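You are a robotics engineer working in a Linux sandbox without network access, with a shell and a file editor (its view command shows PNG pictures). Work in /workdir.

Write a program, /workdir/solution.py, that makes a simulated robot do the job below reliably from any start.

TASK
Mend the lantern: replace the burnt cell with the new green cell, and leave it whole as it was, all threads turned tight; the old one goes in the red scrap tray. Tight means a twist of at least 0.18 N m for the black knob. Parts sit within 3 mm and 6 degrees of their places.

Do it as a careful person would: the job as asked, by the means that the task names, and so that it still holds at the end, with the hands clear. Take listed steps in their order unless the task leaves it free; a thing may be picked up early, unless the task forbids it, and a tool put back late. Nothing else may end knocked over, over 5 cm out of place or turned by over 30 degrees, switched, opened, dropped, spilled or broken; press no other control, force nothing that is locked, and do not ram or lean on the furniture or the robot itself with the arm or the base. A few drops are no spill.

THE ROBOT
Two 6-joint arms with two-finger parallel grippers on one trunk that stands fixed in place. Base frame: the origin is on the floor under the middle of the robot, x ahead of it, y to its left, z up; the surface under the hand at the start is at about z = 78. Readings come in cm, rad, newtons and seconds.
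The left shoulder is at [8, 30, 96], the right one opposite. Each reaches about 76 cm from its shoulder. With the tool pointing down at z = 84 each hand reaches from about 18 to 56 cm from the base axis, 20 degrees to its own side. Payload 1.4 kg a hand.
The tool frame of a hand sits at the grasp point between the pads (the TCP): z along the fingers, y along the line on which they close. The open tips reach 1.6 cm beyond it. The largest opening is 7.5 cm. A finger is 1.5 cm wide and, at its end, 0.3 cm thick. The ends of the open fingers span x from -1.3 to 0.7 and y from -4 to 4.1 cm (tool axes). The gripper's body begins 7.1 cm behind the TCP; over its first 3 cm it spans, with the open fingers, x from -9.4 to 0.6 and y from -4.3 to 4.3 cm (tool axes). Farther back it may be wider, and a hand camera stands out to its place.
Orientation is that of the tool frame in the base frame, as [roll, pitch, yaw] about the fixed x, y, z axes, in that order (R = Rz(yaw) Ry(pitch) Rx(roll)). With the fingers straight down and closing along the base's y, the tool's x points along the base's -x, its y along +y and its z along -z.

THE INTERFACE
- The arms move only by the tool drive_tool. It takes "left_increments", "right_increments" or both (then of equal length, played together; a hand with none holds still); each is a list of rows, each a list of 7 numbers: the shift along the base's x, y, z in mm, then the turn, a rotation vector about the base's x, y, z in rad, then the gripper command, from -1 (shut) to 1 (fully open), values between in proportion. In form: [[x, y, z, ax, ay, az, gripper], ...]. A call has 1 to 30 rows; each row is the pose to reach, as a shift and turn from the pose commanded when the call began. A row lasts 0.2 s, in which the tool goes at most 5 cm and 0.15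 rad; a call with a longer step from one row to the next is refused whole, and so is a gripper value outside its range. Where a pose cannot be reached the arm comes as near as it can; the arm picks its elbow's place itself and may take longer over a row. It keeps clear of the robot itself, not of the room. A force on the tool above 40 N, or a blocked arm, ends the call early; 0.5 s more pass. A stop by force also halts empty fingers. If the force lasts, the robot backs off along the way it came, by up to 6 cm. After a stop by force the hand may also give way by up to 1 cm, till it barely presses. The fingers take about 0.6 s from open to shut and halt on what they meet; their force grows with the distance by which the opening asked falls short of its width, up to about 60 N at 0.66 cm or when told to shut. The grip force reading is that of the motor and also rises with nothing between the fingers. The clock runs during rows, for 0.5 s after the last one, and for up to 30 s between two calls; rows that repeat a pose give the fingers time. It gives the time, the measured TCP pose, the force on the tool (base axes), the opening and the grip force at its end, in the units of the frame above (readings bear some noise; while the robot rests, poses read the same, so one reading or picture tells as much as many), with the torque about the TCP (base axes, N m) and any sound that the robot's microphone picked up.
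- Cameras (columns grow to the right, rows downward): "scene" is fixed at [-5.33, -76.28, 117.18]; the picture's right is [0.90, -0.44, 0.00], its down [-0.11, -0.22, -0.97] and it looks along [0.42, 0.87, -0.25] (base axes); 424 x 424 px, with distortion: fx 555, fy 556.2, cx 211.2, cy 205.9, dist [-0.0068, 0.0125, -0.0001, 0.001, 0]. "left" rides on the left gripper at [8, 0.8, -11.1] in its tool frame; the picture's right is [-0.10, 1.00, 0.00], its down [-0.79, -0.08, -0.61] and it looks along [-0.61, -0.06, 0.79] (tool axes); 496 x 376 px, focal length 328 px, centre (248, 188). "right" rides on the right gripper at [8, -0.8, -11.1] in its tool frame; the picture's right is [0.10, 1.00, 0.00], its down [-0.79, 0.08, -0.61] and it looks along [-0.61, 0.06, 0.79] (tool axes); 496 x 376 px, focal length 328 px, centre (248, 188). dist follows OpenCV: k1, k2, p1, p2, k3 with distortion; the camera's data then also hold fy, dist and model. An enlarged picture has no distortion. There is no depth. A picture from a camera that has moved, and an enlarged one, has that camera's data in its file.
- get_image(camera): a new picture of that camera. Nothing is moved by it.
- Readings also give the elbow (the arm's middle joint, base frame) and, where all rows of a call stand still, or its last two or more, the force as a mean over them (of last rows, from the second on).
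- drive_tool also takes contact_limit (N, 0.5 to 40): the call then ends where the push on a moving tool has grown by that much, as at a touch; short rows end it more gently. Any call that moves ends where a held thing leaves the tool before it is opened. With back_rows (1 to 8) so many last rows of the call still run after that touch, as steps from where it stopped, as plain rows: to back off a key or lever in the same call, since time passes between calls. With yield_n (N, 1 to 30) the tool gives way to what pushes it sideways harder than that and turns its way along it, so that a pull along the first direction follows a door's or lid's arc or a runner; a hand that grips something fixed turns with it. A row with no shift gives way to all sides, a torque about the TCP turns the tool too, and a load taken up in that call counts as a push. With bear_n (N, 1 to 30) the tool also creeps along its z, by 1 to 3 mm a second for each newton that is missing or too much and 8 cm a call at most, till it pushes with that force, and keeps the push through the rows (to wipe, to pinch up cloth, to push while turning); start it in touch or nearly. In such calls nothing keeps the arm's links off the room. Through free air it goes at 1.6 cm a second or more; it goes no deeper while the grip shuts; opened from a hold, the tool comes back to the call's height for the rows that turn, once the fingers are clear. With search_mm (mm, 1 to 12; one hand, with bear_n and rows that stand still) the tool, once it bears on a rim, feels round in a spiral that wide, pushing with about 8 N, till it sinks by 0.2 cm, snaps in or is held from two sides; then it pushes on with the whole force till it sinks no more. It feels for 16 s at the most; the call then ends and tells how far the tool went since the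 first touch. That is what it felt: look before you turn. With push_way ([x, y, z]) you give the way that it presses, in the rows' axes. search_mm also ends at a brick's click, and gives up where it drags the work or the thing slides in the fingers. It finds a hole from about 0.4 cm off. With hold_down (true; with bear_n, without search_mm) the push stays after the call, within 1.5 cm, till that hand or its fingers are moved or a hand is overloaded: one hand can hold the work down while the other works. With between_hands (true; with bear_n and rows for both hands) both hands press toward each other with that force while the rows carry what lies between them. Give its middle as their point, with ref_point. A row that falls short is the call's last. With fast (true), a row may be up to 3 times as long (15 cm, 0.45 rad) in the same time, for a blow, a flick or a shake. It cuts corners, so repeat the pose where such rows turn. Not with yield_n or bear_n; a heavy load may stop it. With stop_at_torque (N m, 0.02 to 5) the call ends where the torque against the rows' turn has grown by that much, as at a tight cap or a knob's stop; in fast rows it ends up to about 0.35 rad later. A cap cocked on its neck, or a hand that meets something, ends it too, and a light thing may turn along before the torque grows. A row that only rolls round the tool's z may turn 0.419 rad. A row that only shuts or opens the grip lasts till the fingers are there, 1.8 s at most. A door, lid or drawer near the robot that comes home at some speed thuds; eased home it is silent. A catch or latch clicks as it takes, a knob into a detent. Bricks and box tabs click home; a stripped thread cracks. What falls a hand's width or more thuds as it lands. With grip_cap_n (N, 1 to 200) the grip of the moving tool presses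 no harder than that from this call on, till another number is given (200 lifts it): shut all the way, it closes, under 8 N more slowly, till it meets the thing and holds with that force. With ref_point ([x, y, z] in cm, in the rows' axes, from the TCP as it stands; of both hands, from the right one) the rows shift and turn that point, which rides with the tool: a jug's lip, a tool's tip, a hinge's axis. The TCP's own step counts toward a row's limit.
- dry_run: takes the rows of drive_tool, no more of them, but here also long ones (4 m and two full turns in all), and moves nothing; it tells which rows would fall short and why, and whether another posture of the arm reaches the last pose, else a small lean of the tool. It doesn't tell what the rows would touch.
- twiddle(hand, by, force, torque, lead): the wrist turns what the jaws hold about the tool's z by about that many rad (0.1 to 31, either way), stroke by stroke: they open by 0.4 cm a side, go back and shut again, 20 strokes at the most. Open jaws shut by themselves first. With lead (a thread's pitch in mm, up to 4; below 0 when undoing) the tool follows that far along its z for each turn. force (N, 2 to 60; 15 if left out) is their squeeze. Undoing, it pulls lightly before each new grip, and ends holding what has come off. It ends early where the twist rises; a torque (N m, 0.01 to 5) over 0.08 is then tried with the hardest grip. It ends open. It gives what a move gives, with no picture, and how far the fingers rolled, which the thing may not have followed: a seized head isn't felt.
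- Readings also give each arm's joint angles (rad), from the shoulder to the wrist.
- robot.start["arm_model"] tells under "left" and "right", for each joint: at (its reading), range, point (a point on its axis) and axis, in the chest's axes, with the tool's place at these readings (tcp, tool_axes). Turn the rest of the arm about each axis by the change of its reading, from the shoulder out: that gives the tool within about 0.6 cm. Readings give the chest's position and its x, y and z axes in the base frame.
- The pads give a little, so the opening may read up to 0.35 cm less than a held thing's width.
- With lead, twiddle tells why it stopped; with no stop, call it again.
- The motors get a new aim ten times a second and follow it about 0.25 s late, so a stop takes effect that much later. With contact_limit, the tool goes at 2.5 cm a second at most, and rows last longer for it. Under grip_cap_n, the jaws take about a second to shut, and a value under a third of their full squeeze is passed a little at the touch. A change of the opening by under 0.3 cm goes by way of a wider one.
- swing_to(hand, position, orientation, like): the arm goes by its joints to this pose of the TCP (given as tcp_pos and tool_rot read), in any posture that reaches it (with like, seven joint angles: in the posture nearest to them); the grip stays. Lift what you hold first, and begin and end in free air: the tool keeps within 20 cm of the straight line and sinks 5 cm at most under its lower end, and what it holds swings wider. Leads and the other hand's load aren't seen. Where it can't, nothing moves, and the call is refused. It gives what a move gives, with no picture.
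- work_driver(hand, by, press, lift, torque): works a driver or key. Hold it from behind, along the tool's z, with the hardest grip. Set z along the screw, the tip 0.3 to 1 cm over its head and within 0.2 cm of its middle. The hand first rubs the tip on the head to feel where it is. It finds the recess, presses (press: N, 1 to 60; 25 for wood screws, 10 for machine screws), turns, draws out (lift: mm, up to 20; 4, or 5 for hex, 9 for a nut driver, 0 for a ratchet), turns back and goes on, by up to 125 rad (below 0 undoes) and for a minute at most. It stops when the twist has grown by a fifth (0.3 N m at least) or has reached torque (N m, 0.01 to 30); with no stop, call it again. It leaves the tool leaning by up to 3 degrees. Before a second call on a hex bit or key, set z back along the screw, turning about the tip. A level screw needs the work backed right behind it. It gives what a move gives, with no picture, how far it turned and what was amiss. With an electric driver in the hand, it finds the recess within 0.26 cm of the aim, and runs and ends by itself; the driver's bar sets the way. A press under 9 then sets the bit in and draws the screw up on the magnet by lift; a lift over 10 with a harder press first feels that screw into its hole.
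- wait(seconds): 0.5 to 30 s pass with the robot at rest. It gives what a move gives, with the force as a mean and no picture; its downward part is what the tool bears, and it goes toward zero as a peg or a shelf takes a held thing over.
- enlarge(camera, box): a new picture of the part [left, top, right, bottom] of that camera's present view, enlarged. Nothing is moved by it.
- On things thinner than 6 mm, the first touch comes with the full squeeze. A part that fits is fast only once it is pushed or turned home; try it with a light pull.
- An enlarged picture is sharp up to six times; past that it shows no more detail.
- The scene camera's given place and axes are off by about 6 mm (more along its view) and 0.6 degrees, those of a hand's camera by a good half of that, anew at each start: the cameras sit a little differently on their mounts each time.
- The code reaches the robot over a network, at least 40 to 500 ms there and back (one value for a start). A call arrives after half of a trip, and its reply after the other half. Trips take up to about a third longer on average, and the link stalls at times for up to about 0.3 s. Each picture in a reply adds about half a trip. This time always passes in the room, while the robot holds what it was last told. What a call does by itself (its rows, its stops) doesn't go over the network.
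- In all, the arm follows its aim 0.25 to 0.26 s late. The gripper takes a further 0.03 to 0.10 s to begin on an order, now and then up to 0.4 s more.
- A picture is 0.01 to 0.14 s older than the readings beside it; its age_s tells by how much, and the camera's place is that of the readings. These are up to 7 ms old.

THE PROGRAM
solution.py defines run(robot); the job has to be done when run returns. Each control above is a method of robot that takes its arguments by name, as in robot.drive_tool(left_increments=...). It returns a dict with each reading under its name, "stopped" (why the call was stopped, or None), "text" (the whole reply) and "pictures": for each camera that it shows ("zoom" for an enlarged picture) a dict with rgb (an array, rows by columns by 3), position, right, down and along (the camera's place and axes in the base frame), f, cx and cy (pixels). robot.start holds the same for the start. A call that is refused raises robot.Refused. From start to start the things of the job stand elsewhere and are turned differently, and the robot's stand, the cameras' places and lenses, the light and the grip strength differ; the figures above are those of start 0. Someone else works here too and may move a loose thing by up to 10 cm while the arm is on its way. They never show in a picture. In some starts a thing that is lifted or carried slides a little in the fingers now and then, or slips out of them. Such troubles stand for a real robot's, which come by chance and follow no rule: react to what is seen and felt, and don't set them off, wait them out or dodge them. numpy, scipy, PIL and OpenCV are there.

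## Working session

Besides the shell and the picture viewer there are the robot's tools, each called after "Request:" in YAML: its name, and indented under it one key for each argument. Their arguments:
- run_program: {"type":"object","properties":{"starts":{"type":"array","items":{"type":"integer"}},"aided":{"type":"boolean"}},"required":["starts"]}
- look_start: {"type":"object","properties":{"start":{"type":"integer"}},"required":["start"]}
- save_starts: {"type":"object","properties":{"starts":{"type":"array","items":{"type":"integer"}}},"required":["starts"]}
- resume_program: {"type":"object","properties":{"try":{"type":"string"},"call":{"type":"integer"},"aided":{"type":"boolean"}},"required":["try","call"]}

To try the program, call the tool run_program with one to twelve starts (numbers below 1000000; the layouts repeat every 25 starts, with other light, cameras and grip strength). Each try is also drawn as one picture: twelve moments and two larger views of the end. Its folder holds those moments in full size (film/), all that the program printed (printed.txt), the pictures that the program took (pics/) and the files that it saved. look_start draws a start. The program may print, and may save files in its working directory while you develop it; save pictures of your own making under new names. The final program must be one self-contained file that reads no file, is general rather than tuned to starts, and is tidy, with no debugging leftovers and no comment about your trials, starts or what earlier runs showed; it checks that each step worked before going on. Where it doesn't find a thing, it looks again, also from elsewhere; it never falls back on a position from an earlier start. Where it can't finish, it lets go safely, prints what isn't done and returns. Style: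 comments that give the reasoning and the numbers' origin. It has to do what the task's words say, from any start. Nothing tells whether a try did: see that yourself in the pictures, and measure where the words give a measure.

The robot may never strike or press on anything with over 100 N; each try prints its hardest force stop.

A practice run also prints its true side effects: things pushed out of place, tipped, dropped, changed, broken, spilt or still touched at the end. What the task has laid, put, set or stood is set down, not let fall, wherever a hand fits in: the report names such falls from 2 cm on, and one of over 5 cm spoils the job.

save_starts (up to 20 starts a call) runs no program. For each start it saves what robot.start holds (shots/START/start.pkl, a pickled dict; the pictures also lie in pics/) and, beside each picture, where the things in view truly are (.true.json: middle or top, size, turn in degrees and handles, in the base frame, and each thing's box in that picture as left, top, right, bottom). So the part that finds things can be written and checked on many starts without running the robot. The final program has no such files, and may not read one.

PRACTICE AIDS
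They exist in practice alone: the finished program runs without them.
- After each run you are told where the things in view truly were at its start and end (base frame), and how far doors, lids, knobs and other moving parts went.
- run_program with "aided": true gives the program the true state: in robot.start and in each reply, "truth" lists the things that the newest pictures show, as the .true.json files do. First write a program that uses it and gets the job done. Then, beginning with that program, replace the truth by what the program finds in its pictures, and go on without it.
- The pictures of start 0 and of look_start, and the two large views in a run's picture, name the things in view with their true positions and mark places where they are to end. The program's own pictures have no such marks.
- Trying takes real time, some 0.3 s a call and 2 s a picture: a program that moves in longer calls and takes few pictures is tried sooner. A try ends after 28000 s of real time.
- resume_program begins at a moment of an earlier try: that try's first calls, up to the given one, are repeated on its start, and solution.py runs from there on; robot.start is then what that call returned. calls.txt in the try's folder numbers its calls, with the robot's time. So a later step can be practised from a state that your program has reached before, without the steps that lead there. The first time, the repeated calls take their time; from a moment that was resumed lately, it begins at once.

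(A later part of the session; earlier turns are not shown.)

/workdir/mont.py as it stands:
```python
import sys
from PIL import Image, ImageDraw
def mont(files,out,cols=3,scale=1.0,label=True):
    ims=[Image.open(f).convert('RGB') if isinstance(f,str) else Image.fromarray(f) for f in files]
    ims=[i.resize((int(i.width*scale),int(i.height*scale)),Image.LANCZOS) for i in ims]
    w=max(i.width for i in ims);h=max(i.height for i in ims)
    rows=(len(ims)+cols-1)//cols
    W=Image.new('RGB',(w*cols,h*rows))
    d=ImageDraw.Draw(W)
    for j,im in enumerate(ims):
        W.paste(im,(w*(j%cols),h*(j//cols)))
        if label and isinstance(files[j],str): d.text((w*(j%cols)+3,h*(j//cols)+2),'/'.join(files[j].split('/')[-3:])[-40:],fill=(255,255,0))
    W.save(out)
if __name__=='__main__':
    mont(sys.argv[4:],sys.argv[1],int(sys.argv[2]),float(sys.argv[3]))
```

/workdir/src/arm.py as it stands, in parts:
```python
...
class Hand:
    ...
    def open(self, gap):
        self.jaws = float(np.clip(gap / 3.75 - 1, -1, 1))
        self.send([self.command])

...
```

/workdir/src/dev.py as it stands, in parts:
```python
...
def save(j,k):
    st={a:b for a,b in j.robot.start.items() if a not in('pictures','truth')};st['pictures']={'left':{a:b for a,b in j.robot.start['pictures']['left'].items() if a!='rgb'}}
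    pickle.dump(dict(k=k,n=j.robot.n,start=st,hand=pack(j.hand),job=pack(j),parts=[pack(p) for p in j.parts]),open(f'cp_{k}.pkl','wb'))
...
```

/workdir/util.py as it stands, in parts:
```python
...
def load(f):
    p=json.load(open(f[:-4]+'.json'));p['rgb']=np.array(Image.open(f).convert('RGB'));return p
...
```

```bash
cd /workdir; sed -n 1,440p src/job.py
```

```text
from arm import *

# ------------------------------------------------------------------------------------------------
# The bench: what stands where, how to find it, and how to get about between it all.
# ------------------------------------------------------------------------------------------------

SEEN = 0.55  # share of an outline that has to lie on edges; in the wrong place it is under 0.45
ROOM = 2.0  # cm to keep from things: the arm cuts corners by up to 1.5


class Part(Thing):
    """seat: its foot in the lantern. mouth: the height of its foot at which it can miss its hole.

    grip: height of the fingertips over its foot, where it is so wide; force and lean of that grip.
    """

    def __init__(self, name, cones, seat, mouth, grip, width, force, lean, where="lantern"):
        super().__init__(name, cones)
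        self.seat, self.mouth, self.where = seat, mouth, where
        self.grip, self.width, self.force, self.lean = grip, width, force, lean


def spots(step):
    """A grid, at the board's height, over all of the bench that the arm could work on."""
    return np.array(list(product(np.arange(20, 64, step), np.arange(-45, 66, step), [BOARD_Z])))


def depths(inside, step):
    """For a region of that grid, how far (cm) each spot is from the region's edge."""
    rows = inside.reshape(round(44 / step), -1).astype(np.uint8)
    return step * cv2.distanceTransform(np.pad(rows, 1), cv2.DIST_L2, 5)[1:-1, 1:-1].ravel()


def upright(pose, height):
    """The pose, stood upright on the board without moving its point at that height sideways."""
    return Pose(at(pose(UP * height), BOARD_Z), turn(heading(pose.R[:, 0])))


def ahead(tool):
    """The level way from the camera to the fingers."""
    return unit(np.cross(tool.R[:, 1], UP))


def backed(tool, back, up):
    return tool.shifted(UP * up - ahead(tool) * back)


class Bench:
    def __init__(self, robot):
        self.hand = Hand(robot, "left", robot.start)
        # The tower is gripped by its sleeve, so that the loose globe rides on it. A lean of 30
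        # degrees keeps the gripper's body off the rod's top when the fingertips are 9 cm under it.
        self.tower = Part("light tower", TOWER, UP * 4.8, ROD_TOP - 2.4, 1.1, 6.0, 20, 30)
        self.hat = Part("hat", HAT, UP * 11.5, ROD_TOP, 1.3, 2.4, 15, 25)
        self.knob = Part("knob", KNOB, UP * 13.8, ROD_TOP, 0.2, 2.8, 25, 25)
        self.burnt = Part("burnt cell", ANY_CELL, None, 5.0, 5.2, 1.8, 20, 30)
        self.new = Part("new cell", GREEN_CELL, None, 5.0, 5.2, 1.8, 20, 30, "lost")
        self.parts = [self.tower, self.hat, self.knob, self.burnt, self.new]
        self.body, self.button = None, None  # the lantern's pose, and its button's heading in that frame
        self.held, self.in_hand, self.lean = None, None, None
        self.rise = 0.0  # of the knob on its thread
        self.tray = None  # places (x, y, distance from its rim)
        self.bare = np.zeros(len(spots(1)), bool)

    # What is known

    def lantern(self, without=None):
        """The body with what is on its rod. The knob only hides things, since its height varies."""
        cones = BODY + ROD
        for part in (self.tower, self.hat):
            if part.where == "lantern" and part is not without:
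                cones = cones + lifted(part.cones, part.seat[2])
        if self.knob.where == "lantern" and self.knob is not without:
            cones = cones + lifted(looking(KNOB, None), self.knob.seat[2] + self.rise)
        return Thing("lantern", cones, self.body)

    def pose(self, part):
        if part is self.held:
            return self.hand.tool() @ self.in_hand
        if part.where == "lantern":
            return self.body @ Pose(part.seat + UP * self.rise * (part is self.knob))
        return part.pose

    def loose(self, without=None):
        """The parts that are out of the lantern, with their poses."""
        return [part.placed(self.pose(part)) for part in self.parts
                if part is not without and part.where in ("board", "tray", "hand")]

    def cells(self, without=None):
        """The cells in the wells, once these have been found."""
        if self.burnt.seat is None or self.tower.where == "lantern":
            return []
        return [Thing("good cell", ANY_CELL, self.body @ Pose(self.burnt.seat * [-1, -1, 1]))] + [
            cell.placed(self.pose(cell)) for cell in (self.burnt, self.new) if cell.where == "lantern" and cell is not without]

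    def around(self, part):
        """Everything but this part."""
        return ([self.lantern(part)] if self.body else []) + self.loose(part) + self.cells(part)

    # Getting about

    def gaps(self, tool, things, gap=None):
        """How far the hand and its load are from each thing, and from low clutter (4 cm) on the board."""
        balls = self.hand.balls(gap or self.hand.gap)
        if self.held:
            r, top = self.held.radius, self.held.height
            rim = [self.in_hand(turn(a) @ [r, 0, z]) for a in range(0, 360, 45) for z in (0, top / 2, top)]
            balls = np.vstack([balls, np.c_[rim, np.zeros(len(rim))]])
        centres, radii = tool(balls[:, :3]), balls[:, 3]
        return np.array([np.min(thing.distance(centres) - radii) for thing in things]
                        + [np.min(centres[:, 2] - radii) - BOARD_Z - 4])

    def raised(self, tool, height, drawn_in):
        """The pose with the fingertips at least that high, and drawn in till it is within reach."""
        tool = tool.shifted(UP * max(0, BOARD_Z + height - tool(TIP)[2]))
        inward = unit((self.hand.shoulder - tool.p) * [1, 1, 0])
        for by in range(drawn_in, 25, 2):
            if self.hand.reaches(tool.shifted(inward * by)):
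                return tool.shifted(inward * by)
        return tool

    def travel(self, goal):
        """Goes by the lowest of some ways that keeps clear; near its ends it only has to gain room."""
        here, things = self.hand.tool(), self.around(self.held)
        ends = [(end.p, self.gaps(end, things)) for end in (here, goal)]
        best = -np.inf, None
        for drawn_in, height in [(0, 0), *product((0, 8), (9, 13, 17, 21, 24))]:
            way = [self.raised(end, height, drawn_in) for end in (here, goal) if height] + [goal]
            spare = min(np.min(self.gaps(tool, things) - np.min(
                [np.minimum(gaps + 0.3 * np.linalg.norm(tool.p - p), ROOM) for p, gaps in ends], 0))
                for tool in line([here, *way], 1.5))
            if spare > best[0]:
                best = spare, way
            if spare > -0.3:
                break
        self.hand.go(*best[1], step=2.5 if self.held else 3.5)

    def viewpoint(self, point, yaw, lean, distance):
        """Tool pose from which the camera sees a point: between the fingers, or below a held part."""
        eye = self.hand.eye
        return self.hand.aimed(point, yaw, lean, eye(distance * unit(np.array([0, -0.35 if self.held else 0, 1]))))

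    def face(self, thing, yaws, leans=(15, 25, 5, 35)):
        """Takes the camera to where it has an open view of a thing. Tells whether there is such a place."""
        others = [other for other in self.around(self.held) if np.linalg.norm(other.pose.p - thing.pose.p) > 2.5]
        marks = thing.pose(np.outer([0.1, 0.5, 0.9], UP * thing.height))
        for distance, yaw, lean in product((28, 35, 43), yaws, leans):
            tool = self.viewpoint(marks[1], yaw, lean, distance)
            if (self.gaps(tool, [thing, *others]).min() > ROOM and self.hand.reaches(tool)
                    and not any(other.hides(tool(self.hand.eye.p), marks).any() for other in others)):
                self.travel(tool)
                return True
        return False

    def lookouts(self, first=-22):
        """Pictures of the whole bench, beginning at that heading from the shoulder, then past the lantern's sides."""
        hand = self.hand
        for radius, lean in ((22, 12), (32, 20)):
            for bearing in sorted((15, -22, -58), key=lambda b: abs(b - first)):
                self.travel(hand.aimed(at(hand.shoulder + turn(bearing) @ [radius, 0, 0], BOARD_Z + 23), 0, lean))
                yield hand.look()
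            for yaw in (45, -45) if self.body else ():
                if self.face(self.lantern(), (yaw, 0.6 * yaw), (25, 35)):
                    yield hand.look()

    # Finding

    def find(self, thing, doubt, first=-22):
        """Searches the bench for an upright thing; the camera's place is in doubt by so many cm.

        The leaflet has pictures of the parts, so a find counts only if it holds from another side.
        """
        margin = max(0.35, thing.radius / 6)
        others = [other for other in self.around(None) if other.name != thing.name]
        feet = spots(1.4 * margin)
        for other in others:
            feet = feet[other.distance(feet) > thing.radius]

        def fit(view, pose, shift):
            pose, share = view.fit(thing.placed(pose), others, (shift, shift, doubt / 2, 2 * doubt, 2 * doubt))
            shown = len(view.outline(thing.placed(pose), others)[0]) / len(thing.placed(pose).outline(view.pose.p)[0])
            return share * min(1, shown / 0.6), pose  # one straight edge isn't a thing

        for view in self.lookouts(first):
            fits = [fit(view, Pose(foot), 0.8) for foot in view.search(thing, feet, margin)]
            for share, pose in sorted(fits, key=lambda found: -found[0])[:2]:
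                if share > 0.65 and self.face(thing.placed(pose), (25, -25, 45, -45, 0)):
                    share, pose = fit(self.hand.look(), pose, doubt)
                    if share > 0.7:
                        return pose
        raise Trouble(f"the {thing.name} cannot be found")

    def find_part(self, part):
        first = heading(part.pose.p - self.hand.shoulder) if part.pose else -22
        part.where = "lost"
        part.pose, part.where = self.find(part, 1.0, first), "board"

    def see_lantern(self, doubt, learn=False, view=None, without=None):
        """Updates the lantern's pose, which is in doubt by so many cm. Returns the picture."""
        view, lantern = view or self.hand.look(), self.lantern(without)
        middle = 9.0 if self.tower.where == "lantern" else 5.0
        tilt = 1 + 2 * doubt if learn else 0.5
        pose, share = view.fit(lantern.placed(upright(self.body, middle)), self.loose() + self.cells(),
                               (doubt, doubt, max(0.3, doubt / 2), tilt, tilt))
        if share < SEEN:
            raise Trouble("the lantern isn't where it was")
        self.body = self.hand.learn_upright(view, pose, middle) if learn else pose
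        return view

    def see_part(self, part, doubt):
        if part.where == "lantern":
            return self.see_lantern(doubt)
        view = self.hand.look()
        pose, share = view.fit(part.placed(Pose(part.pose.p)), self.around(part), (doubt, doubt, max(0.3, doubt / 2), 0.7, 0.7))
        if share < SEEN:
            part.where = "lost"
            raise Trouble(f"the {part.name} isn't where it was")
        part.pose = pose

    def see_held(self, view=None):
        """Measures how the part sits in the fingers. It is midway between them, but may slide and swing."""
        hand, part = self.hand, self.held
        if abs(hand.gap - part.width) > 0.6:
            raise Trouble(f"the {part.name} has left the fingers")
        tool, pose = hand.tool(), self.pose(part)
        view = view or hand.look(pose(UP * part.height / 2), max(part.radius, part.height / 2) + 1.5)
        for spread in ((0.2, 0.03, 0.2, 1.5, 0.3), (0.7, 0.03, 0.7, 8, 0.3)):
            found, share = view.fit(part.placed(pose), [], spread, tool.R[:, 1])
            if share > SEEN:
                self.in_hand = tool.inv() @ found
                return

    def seat_miss(self, part, view):
        """By how much (cm) a part on the lantern stands higher than its seat; None if it isn't there."""
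        seat = self.body @ Pose(part.seat)
        thing = Thing(part.name, ANY_CELL if part is self.new else part.cones, self.pose(part))  # green on green
        pose, share = view.fit(thing, self.around(part), (0.07, 0.07, 0.4, 1, 1))
        return seat.inv()(pose.p)[2] if share > 0.45 else None

    def see_button(self, view):
        """Tells how the lantern is turned from its button, if that shows: a dark spot on the green wall."""
        facing = heading(self.body.inv()(view.pose.p))
        angles = facing + np.arange(-84, 85, 2.0)
        ring = self.body([turn(a) @ BUTTON for a in angles])
        dull = -view.value("green", ring)
        # The button is 20 degrees wide; it is set against the wall on both its sides.
        score = np.array([dull[k - 3:k + 4].mean() - max(dull[k - 9:k - 6].mean(), dull[k + 7:k + 10].mean())
                          for k in range(9, len(angles) - 9)]) * view.shows(view.project(ring[9:-9]))
        if score.max() < 0.15:
            return False
        found = np.mean(angles[9:-9][score > 0.8 * score.max()])
        self.button = found if self.button is None else self.button
        self.turn_frame(found - self.button)
        return True

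    def turn_frame(self, degrees):
        self.body = self.body @ Pose(R=turn(degrees))

    def see_wells(self):
        """Finds the line of the two cells, and which of them is burnt: the one whose top isn't green."""
        self.face(self.lantern(), (0, 25, -25))
        self.hand.doubt_spot(0.5)
        self.see_button(self.see_lantern(0.8, learn=True))
        view = self.see_lantern(0.2, view=self.hand.look(self.body(UP * 5), 4.5))
        lantern = self.lantern()

        def pair(degrees):
            return [Thing("cell", ANY_CELL, self.body @ Pose(turn(degrees + k) @ WELL)) for k in (0, 180)]

        def score(degrees):
            a, b = pair(degrees)
            points, normals, looks = map(np.concatenate, zip(view.outline(a, [lantern, b], True),
                                                             view.outline(b, [lantern, a], True)))
            return view.match(points[None], normals[None], looks, 0.12)[0]

        best = max(range(0, 180, 4), key=score)
        rim = [turn(a) @ [0.72, 0, 6.4] for a in range(0, 360, 20)]
        green = [np.median(view.value("green", cell.pose(rim))) for cell in pair(best)]
        if score(best) < 0.55 or abs(green[0] - green[1]) < 0.08:
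            raise Trouble("the burnt cell cannot be told from the good one")
        return best + 180 * int(np.argmin(green))

    def see_tray(self, view):
        """Notes the tray's inside, if it shows: the places that look red both at its foot and at its rim."""
        red = (view.maps["red"] > 0.45) & (view.covered == 0)
        red = cv2.morphologyEx(red.astype(np.uint8), cv2.MORPH_OPEN, np.ones((5, 5), np.uint8))
        if not red.any():
            return False
        # The fingers may cut it in pieces, which are joined again.
        _, groups, stats, _ = cv2.connectedComponentsWithStats(cv2.dilate(red, np.ones((61, 61), np.uint8)))
        largest = 1 + np.argmax(stats[1:, cv2.CC_STAT_AREA])
        shape = np.zeros_like(red)
        cv2.fillConvexPoly(shape, cv2.convexHull(cv2.findNonZero(red * (groups == largest))), 1)
        places = spots(0.5)
        inside = np.ones(len(places), bool)
        for height in (0, TRAY_RIM):
            uv = view.project(places + UP * height)
            inside &= (view.sample(shape, uv[None])[0] > 0) & (np.abs(uv - [view.w / 2, view.h / 2]) < [view.w / 2, view.h / 2]).all(1)
        depth = depths(inside, 0.5)
        if not 4 < depth.max() < 8:  # the whole tray gives 6
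            return False
        self.tray = np.c_[places[:, :2], depth][depth > 0]
        return True

    def find_tray(self):
        if not any(self.see_tray(view) for view in self.lookouts(-58)):
            raise Trouble("the scrap tray cannot be found")

    def see_board(self, view):
        """Notes where the board is bare: as grey as most of it, and not much darker."""
        places = spots(1)
        shown = view.shows(view.project(places))
        near = shown & (np.abs(places - self.body.p)[:, :2] < [9, 30]).all(1)
        if near.sum() > 150:
            green, red, dark = (values - np.median(values[near]) for values in
                                (view.value(look, places) for look in ("green", "red", "dark")))
            self.bare |= shown & (np.abs(green) < 0.06) & (np.abs(red) < 0.06) & (dark < 0.22)


# ------------------------------------------------------------------------------------------------
# Handling: taking, setting down, threading on, and turning the knob.
# ------------------------------------------------------------------------------------------------

STAND_OFF = np.array([5.0, 4.0])  # back and up from a grip: the fingers are clear and the camera sees it all
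YAWS = (0, 15, -15, 30, -30, 45, -45, 60, -60, 80, -80)
LEANS = (30, 36, 42, 48, 54)  # the more the tool leans, the farther it reaches: from 60 to 70 cm


class Handling(Bench):
    def pinch(self, point, yaw, lean):
        """Tool pose for a grip with the fingertips level with a point on a round thing's axis."""
        return backed(self.hand.aimed(point, yaw, lean), 0.35, 0)  # the middle of the pads lies ahead of the tips

    def carrying(self, foot, yaw):
        """Tool pose with the held part upright and its foot there."""
        tool = self.hand.aimed(foot, yaw, self.lean, self.in_hand.p)
        return tool.turned(rot(swing((tool @ self.in_hand).axis, UP)), foot)

    def room(self, part, foot, yaw, lean):
        """How much room the open hand has at a part that stands there; below 0 if it is out of reach."""
        grip = self.pinch(foot + UP * part.grip, yaw, lean)
        tools = [backed(grip, *STAND_OFF * share) for share in (0, 0.5, 1)]
        things = self.loose(part) if part.where == "lantern" else self.around(part)
        room = min(self.gaps(tool, things, min(7.5, part.width + 2.5))[:-1].min(initial=ROOM) for tool in tools)
        return room if self.hand.reaches(*tools, backed(grip, 0, 1.5)) else -1.0

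    def way_in(self, part, foot, leans):
        """The least lean and yaw at which the hand gets at a part."""
        for need in (1.5, 0.4):
            for lean, yaw in product(leans, YAWS):
                if self.room(part, foot, yaw, lean) > need:
                    return yaw, lean
        raise Trouble(f"the hand cannot get at the {part.name}")

    def facing_well(self):
        """The yaw at which the rod is straight behind the burnt cell's well, between the fingers."""
        well = self.body(self.burnt.seat)
        return wrap(heading(self.body(UP * WELL[2]) - well) - heading(well - self.hand.shoulder))

    def close_on(self, part):
        hand = self.hand
        pose = self.pose(part)
        hand.shut(part.force)
        if abs(hand.gap - part.width) > 0.5:
            raise Trouble(f"the fingers missed the {part.name}")
        self.hold(part, pose)

    def hold(self, part, pose):
        """Notes a part as held: the closing fingers have centred it and stood it square to them."""
        tool = self.hand.tool()
        self.in_hand = tool.inv() @ Pose(pose.p)
        self.in_hand = Pose(self.in_hand.p * [1, 0, 1], rot(swing(UP, unit(self.in_hand.axis * [1, 0, 1]))))
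        self.held, self.lean, part.where = part, angle(tool.axis, -UP), "hand"

    def take(self, part, yaw, lean):
        """Grips a part, looking again on the way in, and lifts it clear."""
        hand = self.hand

        def grip(share):
            return backed(self.pinch(self.pose(part)(UP * part.grip), yaw, lean), *STAND_OFF * share)

        hand.open(min(7.5, part.width + 2.5))
        self.travel(grip(1))
        self.see_part(part, 1.0)
        hand.go(grip(0.7), grip(0.25), step=1.5)
        self.see_part(part, 0.3)
        hand.settle(grip(0))
        inside = part.where == "lantern"
        self.close_on(part)
        self.lift(part, inside)

    def lift(self, part, inside):
        hand, tool = self.hand, self.hand.tool()
        if not inside:
            hand.go(backed(tool, 0, 1.2), backed(tool, 3, 4), step=1.0)
        else:
            clear = max(part.mouth, ROD_TOP * (not part.seat[:2].any())) + 1.3
            up = backed(tool, 0, clear - self.body.inv()(self.pose(part).p)[2])
            hand.go(backed(tool, 0, 0.8), step=0.4, rest=0)
            hand.go(up, step=1.0)
            hand.go(backed(up, 4, 0), step=1.5)
        self.see_held()

    def lower(self, goal, slack=0.6):
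        """Goes down to a pose and on, till the arm stays 3 mm above its aim: then the load is borne."""
        hand = self.hand
        for depth in (slack, slack + 0.5, slack + 1.0):
            hand.go(goal.shifted(-UP * depth), step=0.4, press=0.5)
            if hand.tool().p[2] > goal.p[2] - depth + 0.3:
                return
        raise Trouble("nothing bears the load where it should")

    def let_go(self, where):
        """Opens the fingers without a jerk and backs them out."""
        hand, part = self.hand, self.held
        hand.relax()
        part.pose = self.pose(part)
        hand.open(min(7.5, part.width + 2.5))
        part.where, self.held = where, None
        hand.go(backed(hand.tool(), *STAND_OFF), step=1.5)

    def set_down(self, foot, yaw, where):
        goal = self.carrying(foot, yaw)
        self.travel(backed(goal, 2, 4.5))
        self.see_held()
        goal = self.carrying(foot, yaw)
        self.hand.go(backed(goal, 0, 1.5), step=1.5)
        self.lower(goal)
        self.let_go(where)

    def park(self):
        """Stands the held part on bare board, near the lantern but with room for the hand all round."""
        part, feet = self.held, spots(1)
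        good = (depths(self.bare, 1) > part.radius + 2.5) & (feet[:, 0] < self.body.p[0] + 4)
        for thing in self.around(part):
            good &= thing.distance(feet) > part.radius + (6 if thing.name == "lantern" else 4.5)
        # Small parts go farther out, to leave the near places to the tower. 38 cm is mid reach.
        cost = (np.abs(np.linalg.norm(feet - self.body.p, axis=1) - 12 - 2 * (part is not self.tower) * 3)
                + 0.5 * np.abs(np.linalg.norm((feet - self.hand.shoulder)[:, :2], axis=1) - 38))
        for foot in feet[good][np.argsort(cost[good])][:60]:
```

```bash
cd /workdir; sed -n 440,870p src/job.py
```

```text
        for foot in feet[good][np.argsort(cost[good])][:60]:
            if self.room(part, foot, 0, self.lean) > 1.5:
                self.set_down(foot, 0, "board")
                return self.see_part(part, 0.5)
        raise Trouble(f"there is no room to put the {part.name} down")

    def fetch(self, part, lean):
        """Takes a part from the board. One that needs more lean than is wanted is brought nearer first."""
        for _ in range(2):
            if part.where == "lost":
                self.find_part(part)
            if part.where == "board":
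                self.take(part, *self.way_in(part, part.pose.p, [lean] + [more for more in LEANS if more > lean]))
            if self.lean < lean + 4:
                return
            self.park()
        raise Trouble(f"the {part.name} cannot be taken as it is needed")

    def foot_height(self):
        return self.body.inv()(self.pose(self.held).p)[2]

    def line_up(self, part, yaw, nudge):
        """Brings the held part's foot over its hole. Returns the tool's pose for any height of that foot."""
        hand = self.hand
        hover = max(part.mouth, ROD_TOP * (not part.seat[:2].any())) + 0.8

        def over(height):
            point = self.body(at(part.seat, part.mouth))
            return backed(self.carrying(point + UP * (height - part.mouth), yaw), -nudge, 0)

        # From 6 cm back the body shows under the part, and its size tells its distance.
        self.travel(backed(over(hover), 6, 0.5))
        self.see_held()
        self.see_lantern(1.0)
        hand.go(backed(over(hover), 3, 0.3), step=1.5)
        self.see_lantern(0.25)
        hand.go(over(hover), step=1.0)
        self.see_lantern(0.1)
        hand.settle(over(hover), 0.08, 3)
        return over

    def insert(self, part, yaw):
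        """Lowers the held part into its seat. Distance is what one camera tells worst, so a miss is tried again
        nearer and farther, in steps as wide as the hole's chamfer."""
        hand = self.hand
        for nudge in (0, 0.2, -0.2, 0.4, -0.4):
            over = self.line_up(part, yaw, nudge)
            hand.go(over(part.mouth + 0.4), step=0.7, rest=1)
            hand.go(over(part.mouth - 1.3), step=0.3, press=0.5)
            self.see_lantern(0.3)
            if self.foot_height() < part.mouth - 0.75:
                hand.go(over(part.seat[2] + 0.8), step=0.7, press=0.5)
                return self.lower(over(part.seat[2]))
            self.lift(part, True)
        raise Trouble(f"the {part.name} doesn't go in")

    # Turning about the lantern's axis

    def plan_strokes(self):
        """The lean at which the hand swings farthest round the knob; a small one is preferred."""
        hand, top = self.hand, self.body(UP * 15.5)
        self.span = 0
        for lean in (15, 20, 25, 30, 35):
            span = 100
            for side in (-1, 1):
                q = hand.posture
                for yaw in range(0, 105, 5):
                    q, spare = hand.motors(self.pinch(top, side * yaw, lean), q)
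                    if spare < 0.1:
                        span = min(span, yaw - 5)
                        break
            if span > self.span + 5:
                self.span, self.knob.lean = span, lean
        if self.span < 25:
            raise Trouble("the lantern is out of reach")

    def on_axis(self, height, yaw):
        return self.pinch(self.body(UP * height), yaw, self.knob.lean)

    def knob_level(self):
        return self.knob.seat[2] + self.rise + self.knob.grip

    def yaw(self):
        return wrap(heading(ahead(self.hand.tool())) - heading(self.body.p - self.hand.shoulder))

    def swing(self, height, yaw, step, **options):
        """Swings the hand round the lantern's axis, at so many degrees a row."""
        start = self.yaw()
        n = int(abs(yaw - start) / step) + 1
        shares = np.r_[np.arange(n) / n, 1 - 0.3 / n, 1] if n > 1 else [1]
        return self.hand.follow([self.on_axis(height, start + (yaw - start) * s) for s in shares], **options)

    def straddle(self, height):
        """Brings the open fingers to either side of the lantern's axis."""
        hand = self.hand
        hand.open(5.5)
        self.travel(backed(self.on_axis(height, 0), *STAND_OFF))
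        hand.doubt_spot(1.0)
        self.see_lantern(1.0, learn=True)
        hand.go(self.on_axis(height, 0), step=1.5)

    def regrip(self, height, yaw, width, force):
        """With the open fingers on the axis: swings to a yaw, looks, and grips. Returns the picture."""
        hand = self.hand
        self.swing(height, yaw, 12, fast=True)
        hand.doubt_spot(0.3)
        view = self.see_lantern(0.6, learn=True)
        hand.settle(self.on_axis(height, yaw))
        hand.shut(force)
        if abs(hand.gap - width) > 0.5:
            raise Trouble("the fingers missed their hold on the lantern")
        return view

    def release(self):
        self.hand.relax()
        self.hand.open(5.5)

    def shift_lantern(self, degrees, place):
        """Lifts the lantern by its knob or its rod, turns it, and stands it at a place."""
        hand = self.hand
        height, width = (self.knob_level(), self.knob.width) if self.knob.where == "lantern" else (11.3, 0.5)
        degrees = np.clip(degrees, -2 * self.span, 2 * self.span)
        self.straddle(height)
        self.regrip(height, -degrees / 2, width, 40)
        start, n = self.body, int(abs(degrees) / 6) + 4
        hand.go(self.on_axis(height + 1.1, -degrees / 2), step=0.5)
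        path = []
        for share in np.arange(1, n + 1) / n:
            self.body = start.shifted(at(place - start.p, 0) * share)
            path.append(self.on_axis(height + 1.1, degrees * (share - 0.5)))
        self.turn_frame(degrees + heading(place - hand.shoulder) - heading(start.p - hand.shoulder))
        hand.follow(path)
        self.lower(self.on_axis(height, degrees / 2), 0.5)
        self.release()
        self.swing(height, 0, 12, fast=True)
        hand.go(backed(hand.tool(), *STAND_OFF))
        hand.doubt_spot(3.0)
        self.see_lantern(1.0, learn=True)

    def knob_comes_off(self):
        """With the knob gripped: lifts it by 1 cm, and sees whether the lantern stays behind."""
        hand = self.hand
        in_hand = hand.tool().inv() @ self.pose(self.knob)
        hand.go(self.on_axis(self.knob_level() + 1.0, self.yaw()), step=0.4)
        view, knob = hand.look(), hand.tool() @ in_hand
        # One fit starts from the lantern on the board, one from the lantern hanging on the knob.
        pose, _ = max((view.fit(self.lantern(self.knob).placed(self.body.raised(h)), [self.knob.placed(knob)],
                                (0.3, 0.3, 0.4, 1.5, 1.5)) for h in (0, 0.9)), key=lambda fit: fit[1])
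        if pose.inv()(knob.p)[2] > ROD_TOP + 0.05:
            self.hold(self.knob, knob)
        return self.held is self.knob


# ------------------------------------------------------------------------------------------------
# The job. Each step starts from whatever state the parts are in, so it can be done again.
# ------------------------------------------------------------------------------------------------

# Grip and downward press (N) while turning the knob. Only its friction on the board holds the body:
# about 0.02 N m for each N, so the press is what lets the knob be loosened and tightened.
EASY, HARD = (40, 18), (60, 27)
# Readings of the twist (N m). The joints' friction gives 0.13 on a free thread, so TIGHT is a true 0.3.
SNUG, TIGHT = 0.26, 0.45


class Job(Handling):
    def __init__(self, robot):
        super().__init__(robot)
        self.robot, self.home, self.span, self.turns = robot, None, 0, 0.0

    def get_ready(self):
        """Takes the idle right hand away from the tray, and lifts the left one over the lantern's height."""
        right = Hand(self.robot, "right", self.robot.start)
        right.go(right.aimed(right.tool().p + [-3, 0, 8], 0, 12), right.aimed(right.tool().p + [-14, -7, 12], 0, 15))
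        hand = self.hand
        self.mount_known = hand.learn_mount(hand.look())
        hand.go(hand.aimed(hand.tool().p + [-4, 0, 10], 0, 15))

    def survey(self):
        """Finds the lantern, learns the arm's errors from five views of it, and finds the cell and bare board."""
        hand = self.hand
        self.body = self.find(self.lantern(), 2.5)
        hand.errors[SPOT] = self.body.p[:2]
        hand.doubt_spot(10)
        for yaw, lean, distance in ((0, 20, 32), (-45, 25, 28), (0, 3, 28), (45, 25, 28), (0, 30, 26)):
            tool = self.viewpoint(self.body(UP * 8.5), yaw, lean, distance)
            if hand.reaches(tool):
                self.travel(tool)
                self.mount_known = self.mount_known or hand.learn_mount(hand.look())
                view = self.see_lantern(2.0, learn=True)
        self.see_button(view)
        self.home = self.home or self.body
        self.plan_strokes()
        for view, _ in zip(self.lookouts(15), range(2)):
            self.see_board(view)

    def locate_cell(self):
        if self.new.where == "lost":
            self.find_part(self.new)

    def unscrew(self):
        hand, knob = self.hand, self.knob
        if knob.where != "lantern":
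            return
        self.straddle(self.knob_level())
        force, press = HARD
        while self.turns < 12:
            self.regrip(self.knob_level(), -self.span, knob.width, force)
            hand.follow([self.on_axis(self.knob_level(), -self.span)], press)
            self.swing(self.knob_level(), self.span, 6, press=press, rest=1)
            # While the twist stays high it is the body that turns, not the knob.
            stuck = hand.twist < -SNUG - 0.05
            force, press = HARD if stuck else EASY
            self.turns += self.span / 180
            self.rise = min(self.rise + PITCH * self.span / 180 * (not stuck), 6 * PITCH)
            hand.follow([self.on_axis(self.knob_level(), self.span)], rest=0)
            if self.rise > 5.6 * PITCH:
                if self.knob_comes_off():
                    self.swing(self.knob_level() + 2, self.span, 6, rest=0)
                    self.swing(self.knob_level() + 2, 0, 8)
                    return self.lift(knob, True)
                hand.go(self.on_axis(self.knob_level(), self.span), step=0.4)
            hand.open(5.5)
        raise Trouble("the knob doesn't come off")

    def strip(self, part):
        if part is self.knob:
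            self.unscrew()
        elif part.where == "lantern":
            self.take(part, *self.way_in(part, self.pose(part).p, (part.lean, part.lean + 6)))
        if part is self.held:
            self.park()

    def turn_to_burnt_cell(self):
        """Turns the body till the burnt cell is on the hand's side of the rod: only there can it be gripped."""
        for _ in range(4):
            well = self.see_wells()
            if self.burnt.seat is None:
                self.burnt.seat = self.new.seat = turn(well) @ WELL
            self.turn_frame(well - heading(self.burnt.seat))
            if abs(self.facing_well()) < 20:
                return
            self.shift_lantern(-self.facing_well(), self.home.p)
        raise Trouble("the lantern doesn't turn")

    def tray_place(self, lean):
        """The place deepest inside the tray at which the burnt cell can be stood with that lean."""
        for x, y, depth in self.tray[np.argsort(-self.tray[:, 2])][::3]:
            foot = np.array([x, y, BOARD_Z + TRAY_FLOOR])
            grip = self.pinch(foot + UP * self.burnt.grip, 0, lean)
            if depth >= 3 and self.hand.reaches(backed(grip, 0, 1.5), backed(grip, 2, 4.5)):
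                return foot
        return None

    def scrap(self):
        cell = self.burnt
        if cell.where == "tray":
            return
        if cell is not self.held:
            self.find_tray()
            lean = next((lean for lean in LEANS if self.tray_place(lean - 2) is not None), LEANS[-1])
            if cell.where == "lantern":
                self.take(cell, self.facing_well(), lean)
            else:
                self.fetch(cell, lean)
        x, y, _ = self.tray[np.argmax(self.tray[:, 2])]
        tray = Thing("tray", [Cone(0, TRAY_RIM, 6, 6, None)], Pose([x, y, BOARD_Z]))
        if not (self.face(tray, (0, 20, -20), [self.lean]) and self.see_tray(self.hand.look())):
            self.find_tray()
        foot = self.tray_place(self.lean)
        if foot is None:
            self.park()
            raise Trouble("the tray is out of reach")
        self.set_down(foot, 0, "tray")

    def load(self):
        cell = self.new
        if cell.where != "lantern":
            self.fetch(cell, cell.lean)
            self.insert(cell, self.facing_well())
            self.let_go("lantern")
        self.check_seat(cell)

    def check_seat(self, part):
        miss = self.seat_miss(part, self.see_lantern(0.6, without=part))
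        if miss is None or miss > 0.25:
            raise Trouble(f"the {part.name} doesn't sit in its place")

    def restore(self):
        """Stands the lantern where and as it stood."""
        for _ in range(3):
            self.face(self.lantern(), (0, 25, -25))
            self.hand.doubt_spot(0.5)
            self.see_button(self.see_lantern(1.0, learn=True))
            off = wrap(heading(self.home.R[:, 0]) - heading(self.body.R[:, 0]))
            if abs(off) < 12 and np.linalg.norm((self.home.p - self.body.p)[:2]) < 2:
                return
            self.shift_lantern(off, self.home.p)

    def mount(self, part):
        if part.where != "lantern":
            self.fetch(part, part.lean)
            foot = self.body(part.seat)
            part.where = "lantern"
            try:
                yaw = self.way_in(part, foot, [self.lean])[0]
            finally:
                part.where = "hand"
            self.insert(part, yaw)
            self.let_go("lantern")
        self.check_seat(part)

    def start_knob(self):
        """Sets the knob on the rod and turns it on till the thread holds it."""
        hand, knob = self.hand, self.knob
        if knob.where == "lantern":
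            return self.straddle(self.knob_level())
        self.fetch(knob, knob.lean)
        self.rise = 6 * PITCH
        for nudge in (0, 0.2, -0.2, 0.35, -0.35):
            over = self.line_up(knob, 0, nudge)
            hand.go(over(knob.mouth - 1.0), step=0.3, press=0.5)
            self.see_lantern(0.2, view=hand.look(self.body(UP * 13), 4.5))
            if self.foot_height() < ROD_TOP - 0.2:
                level = self.knob_level()
                self.swing(level, self.span, 6, press=4)
                self.swing(level, -self.span, 6, press=10)
                hand.relax()
                hand.open(5.5)
                knob.where, self.held = "lantern", None
                return
            self.lift(knob, True)
        raise Trouble("the knob doesn't go on the rod")

    def screw(self):
        hand, knob = self.hand, self.knob
        self.start_knob()
        snug, turned = False, 0.0
        while turned < 12:
            force, press = HARD if snug else EASY
            view = self.regrip(self.knob_level(), self.span, knob.width, force)
            miss = self.seat_miss(knob, view)
            hand.follow([self.on_axis(self.knob_level(), self.span)], press)
            while self.yaw() > 8 - self.span:
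                start = self.yaw()
                if snug:
                    hand.shut(HARD[0]) if force != HARD[0] else None
                    force, press = HARD
                    self.swing(self.knob_level(), max(start - 9, -self.span), 10, press=press)
                    snug = hand.twist > SNUG
                else:
                    done = self.swing(self.knob_level(), -self.span, 6, press=press, rest=1, stop_at_torque=0.25)
                    snug = not done or hand.twist > SNUG
                turned += max(start - self.yaw(), 3) / 360
                self.rise = max(0.0, self.rise - PITCH * (start - self.yaw()) / 360)
                if press == HARD[1] and hand.twist > TIGHT:
                    self.release()
                    self.rise = 0.0
                    self.swing(self.knob_level(), 0, 12, fast=True)
                    hand.go(backed(hand.tool(), *STAND_OFF))
                    return self.check_seat(knob)
            self.release()
        raise Trouble("the knob doesn't get tight")

    def withdraw(self):
        hand = self.hand
        hand.open(7.5)
        self.travel(hand.aimed(at(hand.shoulder + [22, 0, 0], BOARD_Z + 22), 0, 15))

    def recover(self):
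        """After trouble: keeps what is still held, lets go of anything else, and looks where the lantern is."""
        hand = self.hand
        hand.relax()
        if self.held and abs(hand.gap - self.held.width) > 0.6:
            self.held.pose, self.held.where, self.held = self.pose(self.held), "lost", None
        if self.held:
            near = np.linalg.norm((self.pose(self.held).p - self.body.p)[:2]) < 3
            return self.lift(self.held, near)
        hand.open(7.5)
        hand.go(backed(hand.tool(), *STAND_OFF), step=1.5)
        if self.home:
            self.face(self.lantern(), (0, 25, -25))
            hand.doubt_spot(10)
            try:
                self.see_lantern(2.0, learn=True)
            except Trouble:
                self.body = Pose(self.find(self.lantern(), 1.0).p, self.body.R)
            self.plan_strokes()

    def steps(self):
        return [("get the arms ready", self.get_ready),
                ("find the lantern", self.survey),
                ("find the new cell", self.locate_cell),
                ("take off the knob", lambda: self.strip(self.knob)),
                ("take off the hat", lambda: self.strip(self.hat)),
                ("take off the light tower", lambda: self.strip(self.tower)),
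                ("turn the burnt cell to the front", self.turn_to_burnt_cell),
                ("put the burnt cell in the tray", self.scrap),
                ("put in the new cell", self.load),
                ("turn the lantern back", self.restore),
                ("put on the light tower", lambda: self.mount(self.tower)),
                ("put on the hat", lambda: self.mount(self.hat)),
                ("screw the knob tight", self.screw),
                ("stand the lantern as it stood", self.restore),
                ("take the hand away", self.withdraw)]

    def attempt(self, step):
        for tries in range(4):
            try:
                if tries:
                    self.recover()
                return step()
            except (Trouble, self.robot.Refused) as trouble:
                last = trouble
        raise Trouble(last)


def run(robot):
    job = Job(robot)
    steps = job.steps()
    for done, (name, step) in enumerate(steps):
        try:
            job.attempt(step)
        except Trouble as trouble:
            print(f"Gave up: {trouble}. Not done: {', '.join(name for name, _ in steps[done:])}.")
            return
    print("The lantern is mended.")
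```

```bash
cd /workdir; cat util.py ov.sh cv.sh nv.sh ed.py; for s in 0 1 3 5 10 19; do echo == $s; sh ov.sh runs/016_start$s | head -60; done
```

```text
import sys,json,glob,pickle,numpy as np
sys.path.insert(0,'/workdir/src')
from PIL import Image
from mont import mont
np.set_printoptions(precision=2,suppress=True,linewidth=200)
def load(f):
    p=json.load(open(f[:-4]+'.json'));p['rgb']=np.array(Image.open(f).convert('RGB'));return p
def logs(d):
    out=[]
    with open(d+'/log.pkl','rb') as f:
        while True:
            try: out.append(pickle.load(f))
            except EOFError: return out
def looks(d,side='left'):
    """(file, log entry) of each picture the program took"""
    fs=sorted(f for f in glob.glob(d+'/pics/*.png') if not f.split('/')[-1].startswith('000'))
    L=[e for e in logs(d) if e['kind']=='look']
    assert len(fs)==len(L),(len(fs),len(L))
    return {int(f.split('/')[-1].split('_')[0]):(f,e) for f,e in zip(fs,L)}
def view(fe):
    import cv2
    from vision import View,Pose
    f,e=fe;v=View(load(f));v.pose=Pose(*e['pose']);tool=Pose(*e['tool']);g=e['r'][e['side']+'_finger_gap']/2
    for side in (-1, 1):
        o=np.array([(0.8, g - 0.15, 1.8), (-1, g - 0.15, 1.6), (0.8, g + 0.4, 1.8), (0.9, g - 0.2, -6), (0.9, g + 3.2, -6), (-9, g - 0.2, -6)])
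        cv2.fillConvexPoly(v.covered, cv2.convexHull(v.project(tool(o*[1, side, 1])).round().astype(np.int32)), 1)
    cv2.fillConvexPoly(v.covered, cv2.convexHull(v.project(tool([(x, y, -6) for x in (0.9, -9.4) for y in (-7, 7)])).round().astype(np.int32)), 1)
    v.tool=tool;return v
def draw(v,things,scale=1,circles=()):
    import cv2
    im=cv2.resize(np.clip(v.rgb*1.2,0,255).astype(np.uint8),None,fx=scale,fy=scale,interpolation=cv2.INTER_CUBIC)
    for t in things:
        if not any(c.look for c in t.cones): continue
        lk,uv,ways,_=pix(v,t,[o for o in things if o is not t])
        if not len(uv): continue
        off,st=v.edges(uv,ways,lk,2.5)
        for u,g in zip(uv,(np.abs(off)<1.3)&(st>.07)): cv2.circle(im,tuple(((u+.5)*scale-.5).round().astype(int).tolist()),1,(255,255,0) if g else (255,0,0),-1)
    for pose,r,z in circles:
        a=np.linspace(0,6.283,48)
        for u in v.project(pose(np.c_[r*np.cos(a),r*np.sin(a),0*a+z])): cv2.circle(im,tuple(((u+.5)*scale-.5).round().astype(int).tolist()),1,(255,0,255),-1)
    return im

def pix(v,t,others=()):
    p,n,lk=v.outline(t,others,True);w=(n@v.pose.R)[:,:2];f=np.linalg.norm(w,axis=1)
    return lk,v.project(p),w/f[:,None],v.f[0]/((p-v.pose.p)@v.pose.axis)/f
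# overview of a run
grep -E 'STEP|TROUBLE|END|!!|^  > (line_up|shift|find|recover|park)|^  < (see_|knob_c)' $1/notes.txt | sed 's/ rise .*//; s/ call / c/; s/^STEP \([0-9]*\).* c\([0-9]*\) t \([0-9]*\).*/\n[\1] c\2 t\3/' | cut -c1-${2:-90} | sh nv.sh | tr '\n' ';' | sed 's/;;/\n/g; s/; /;/g'; echo
# compact: drop far things from truth
sed 's/ | tray [^|]*//; s/ | G [^|]*//; s/ sp [0-9.]* share/ /; s/ F \[[^]]*\] Tz/ Tz/; s/ gap [0-9.]*$//; s/ t [0-9.]* tip/ tip/' | sh /workdir/nv.sh
# nv.sh notes-file : compact view
sed 's/  */ /g; s/\[ /[/g; s/ \]/]/g; s/\.0\b//g; s/\b0\././g' "$@"
class Ed:
    def __init__(s,f): s.f='/workdir/src/'+f+'.py';s.s=open(s.f).read()
    def __call__(s,a,b):
        assert s.s.count(a)==1,(s.s.count(a),a)
        s.s=s.s.replace(a,b);open(s.f,'w').write(s.s)
    def method(s,name,text):
        """replace a whole method"""
        import re
        m=list(re.finditer(r'^    def '+name+r'\(.*?(?=^    def |^    # [A-Z]|^    @|^\S|\Z)',s.s,re.S|re.M));assert len(m)==1,(name,len(m))
        m=m[0];old=m.group(0);tail=old[len(old.rstrip('\n')):]
        s.s=s.s[:m.start()]+(text.strip('\n')+tail if text else '')+s.s[m.end():];open(s.f,'w').write(s.s)
== 0
;[0] c0 t0
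[1] c3 t5;> find lantern 2.5;< see_button False 
[2] c23 t36;> find new cell 1 -22
[3] c27 t42;< knob_comes_off True;> park
[4] c152 t303;> park
[5] c172 t333;> park;## TROUBLE there is no room to put the light tower down;> recover;> park;## TROUBLE there is no room to put the light tower down;> recover;> park;## TROUBLE there is no room to put the light tower down;> recover;> park;## TROUBLE there is no room to put the light tower down;## TROUBLE there is no room to put the light tower down;END t 362.1 real 874;
== 1
;[0] c0 t0
[1] c3 t6;> find lantern 2.5;< see_button True 
[2] c23 t45;> find new cell 1 -22
[3] c27 t54;< knob_comes_off False;< knob_comes_off True;> park
[4] c160 t384;> park
[5] c179 t421;> park
[6] c198 t457;< see_button False ;< see_wells 268;> shift_lantern -102.9 [43.88 24.85 78.83];< see_button False ;< see_wells 264
[7] c220 t502;< see_tray True ;< see_tray True 
[8] c242 t548;> line_up new cell -6.5 0;> line_up new cell -6.5 .2
[9] c281 t612;< see_button False ;> shift_lantern 107.1 [43.88 24.85 78.83];< see_button False 
[10] c302 t655;> line_up light tower 0 0
[11] c330 t707;> line_up hat 0 0
[12] c356 t756;> line_up knob 0 0
[13] c499 t1113;< see_button False 
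[14] c501 t1117;END t 1121.6 real 2599;
== 3
;[0] c0 t0
[1] c3 t6;> find lantern 2.5;< see_button False 
[2] c23 t41;> find new cell 1 -22
[3] c27 t48;< knob_comes_off False;< knob_comes_off True;> park
[4] c153 t331;> park
[5] c173 t365;> park
[6] c192 t397;< see_button False ;< see_wells 276;> shift_lantern -114.6 [37.85 19.55 78.83];< see_button False ;< see_wells 272
[7] c214 t436;< see_tray True ;< see_tray True 
[8] c236 t476;> line_up new cell -6.9 0;> line_up new cell -6.9 .2;> line_up new cell -6.9 -.2;> line_up new cell -6.9 .4;> line_up new cell -6.9 -.4;## TROUBLE the new cell doesn't go in;> recover;> line_up new cell -6.9 0;> line_up new cell -6.9 .2;> line_up new cell -6.9 -.2;> line_up new cell -6.9 .4
[9] c394 t689;< see_button False ;> shift_lantern 119.5 [37.85 19.55 78.83];< see_button False 
[10] c413 t724;> line_up light tower 0 0
[11] c440 t765;> line_up hat 0 0
[12] c465 t806;> line_up knob 0 0;> line_up knob 0 .2
[13] c613 t1129;< see_button False 
[14] c615 t1132;END t 1136 real 2470;
== 5
;[0] c0 t0
[1] c3 t6;> find lantern 2.5;< see_button False 
[2] c21 t37;> find new cell 1 -22
[3] c39 t68;< knob_comes_off False;< knob_comes_off False;< knob_comes_off True;> park
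[4] c217 t427;> park
[5] c237 t460;> park;## TROUBLE there is no room to put the light tower down;> recover;> park;## TROUBLE there is no room to put the light tower down;> recover;> park;## TROUBLE there is no room to put the light tower down;> recover;> park;## TROUBLE there is no room to put the light tower down;## TROUBLE there is no room to put the light tower down;END t 490.6 real 1110;
== 10
;[0] c0 t0
[1] c3 t6;> find lantern 2.5;< see_button False 
[2] c23 t41;> find new cell 1 -22
[3] c39 t69;< knob_comes_off False;< knob_comes_off True;> park
[4] c172 t370;> park
[5] c192 t405;> park
[6] c211 t438;< see_button False ;< see_wells 280;> shift_lantern -106.4 [43.42 25.56 78.84];< see_button False ;< see_wells 280
[7] c232 t477;< see_tray True ;< see_tray True 
[8] c254 t518;> line_up new cell -2.8 0;## TROUBLE the left arm cannot reach [49. 21. 104.4];> recover;> line_up new cell -2.8 0
[9] c285 t568;< see_button False ;> shift_lantern 106.2 [43.42 25.56 78.84];< see_button False 
[10] c306 t606;> line_up light tower 0 0
[11] c333 t651;> line_up hat 0 0
[12] c361 t696;> line_up knob 0 0;!! 408 stopped in row 5 (left hand): the torque grew by the amount asked;the commanded
[13] c520 t1029;< see_button False 
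[14] c522 t1032;END t 1036.5 real 2163;
== 19
;[0] c0 t0
[1] c3 t6;> find lantern 2.5;< see_button False 
[2] c23 t39;> find new cell 1 -22
[3] c27 t47;< knob_comes_off False;< knob_comes_off True;> park
[4] c169 t356;> park
[5] c188 t387;> park;## TROUBLE there is no room to put the light tower down;> recover;> park;## TROUBLE there is no room to put the light tower down;> recover;> park;## TROUBLE there is no room to put the light tower down;> recover;> park;## TROUBLE there is no room to put the light tower down;## TROUBLE there is no room to put the light tower down;END t 419 real 979;
```

```bash
cd /workdir; ls runs/016_start0 runs/016_start0/film; ls runs/016_start0/pics | head -40 | tr '\n' ' '; python3 - <<'E'
from util import *
import pickle
ims=[]
for s in (0,1,3,5,10,19):
    c=pickle.load(open(f'runs/016_start{s}/cp_3.pkl','rb'))
    b=c['job']['bare'][1].reshape(44,-1)
    ims.append(np.pad((b[::-1,::-1]*255).astype(np.uint8),1,constant_values=128))
    print(s,c['job']['body'][1])
im=np.vstack([np.hstack(ims[:2]),np.hstack(ims[2:4]),np.hstack(ims[4:])])
Image.fromarray(im).resize((im.shape[1]*5,im.shape[0]*5),0).save('m.png')
E
```

```text
runs/016_start0:
calls.txt
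cp_0.pkl
cp_1.pkl
cp_2.pkl
cp_3.pkl
cp_4.pkl
cp_5.pkl
film
film.png
log.pkl
notes.txt
pics
printed.txt
solution.py

runs/016_start0/film:
00_0s.png
01_17s.png
02_43s.png
03_64s.png
04_85s.png
05_116s.png
06_137s.png
07_182s.png
08_214s.png
09_256s.png
10_324s.png
11_362s.png
000_left.json 000_left.png 000_right.json 000_right.png 000_scene.json 000_scene.png 002_left.json 002_left.png 006_left.json 006_left.png 009_left.json 009_left.png 011_left.json 011_left.png 014_left.json 014_left.png 016_left.json 016_left.png 019_left.json 019_left.png 021_left.json 021_left.png 024_left.json 024_left.png 026_left.json 026_left.png 029_left.json 029_left.png 031_left.json 031_left.png 034_left.json 034_left.png 037_left.json 037_left.png 041_left.json 041_left.png 053_left.json 053_left.png 066_left.json 066_left.png 0 [40.25 14.42 78.92]
1 [43.88 24.85 78.83]
3 [37.85 19.55 78.83]
5 [47.26  4.75 78.81]
10 [43.42 25.56 78.84]
19 [48.16 14.57 78.87]
```

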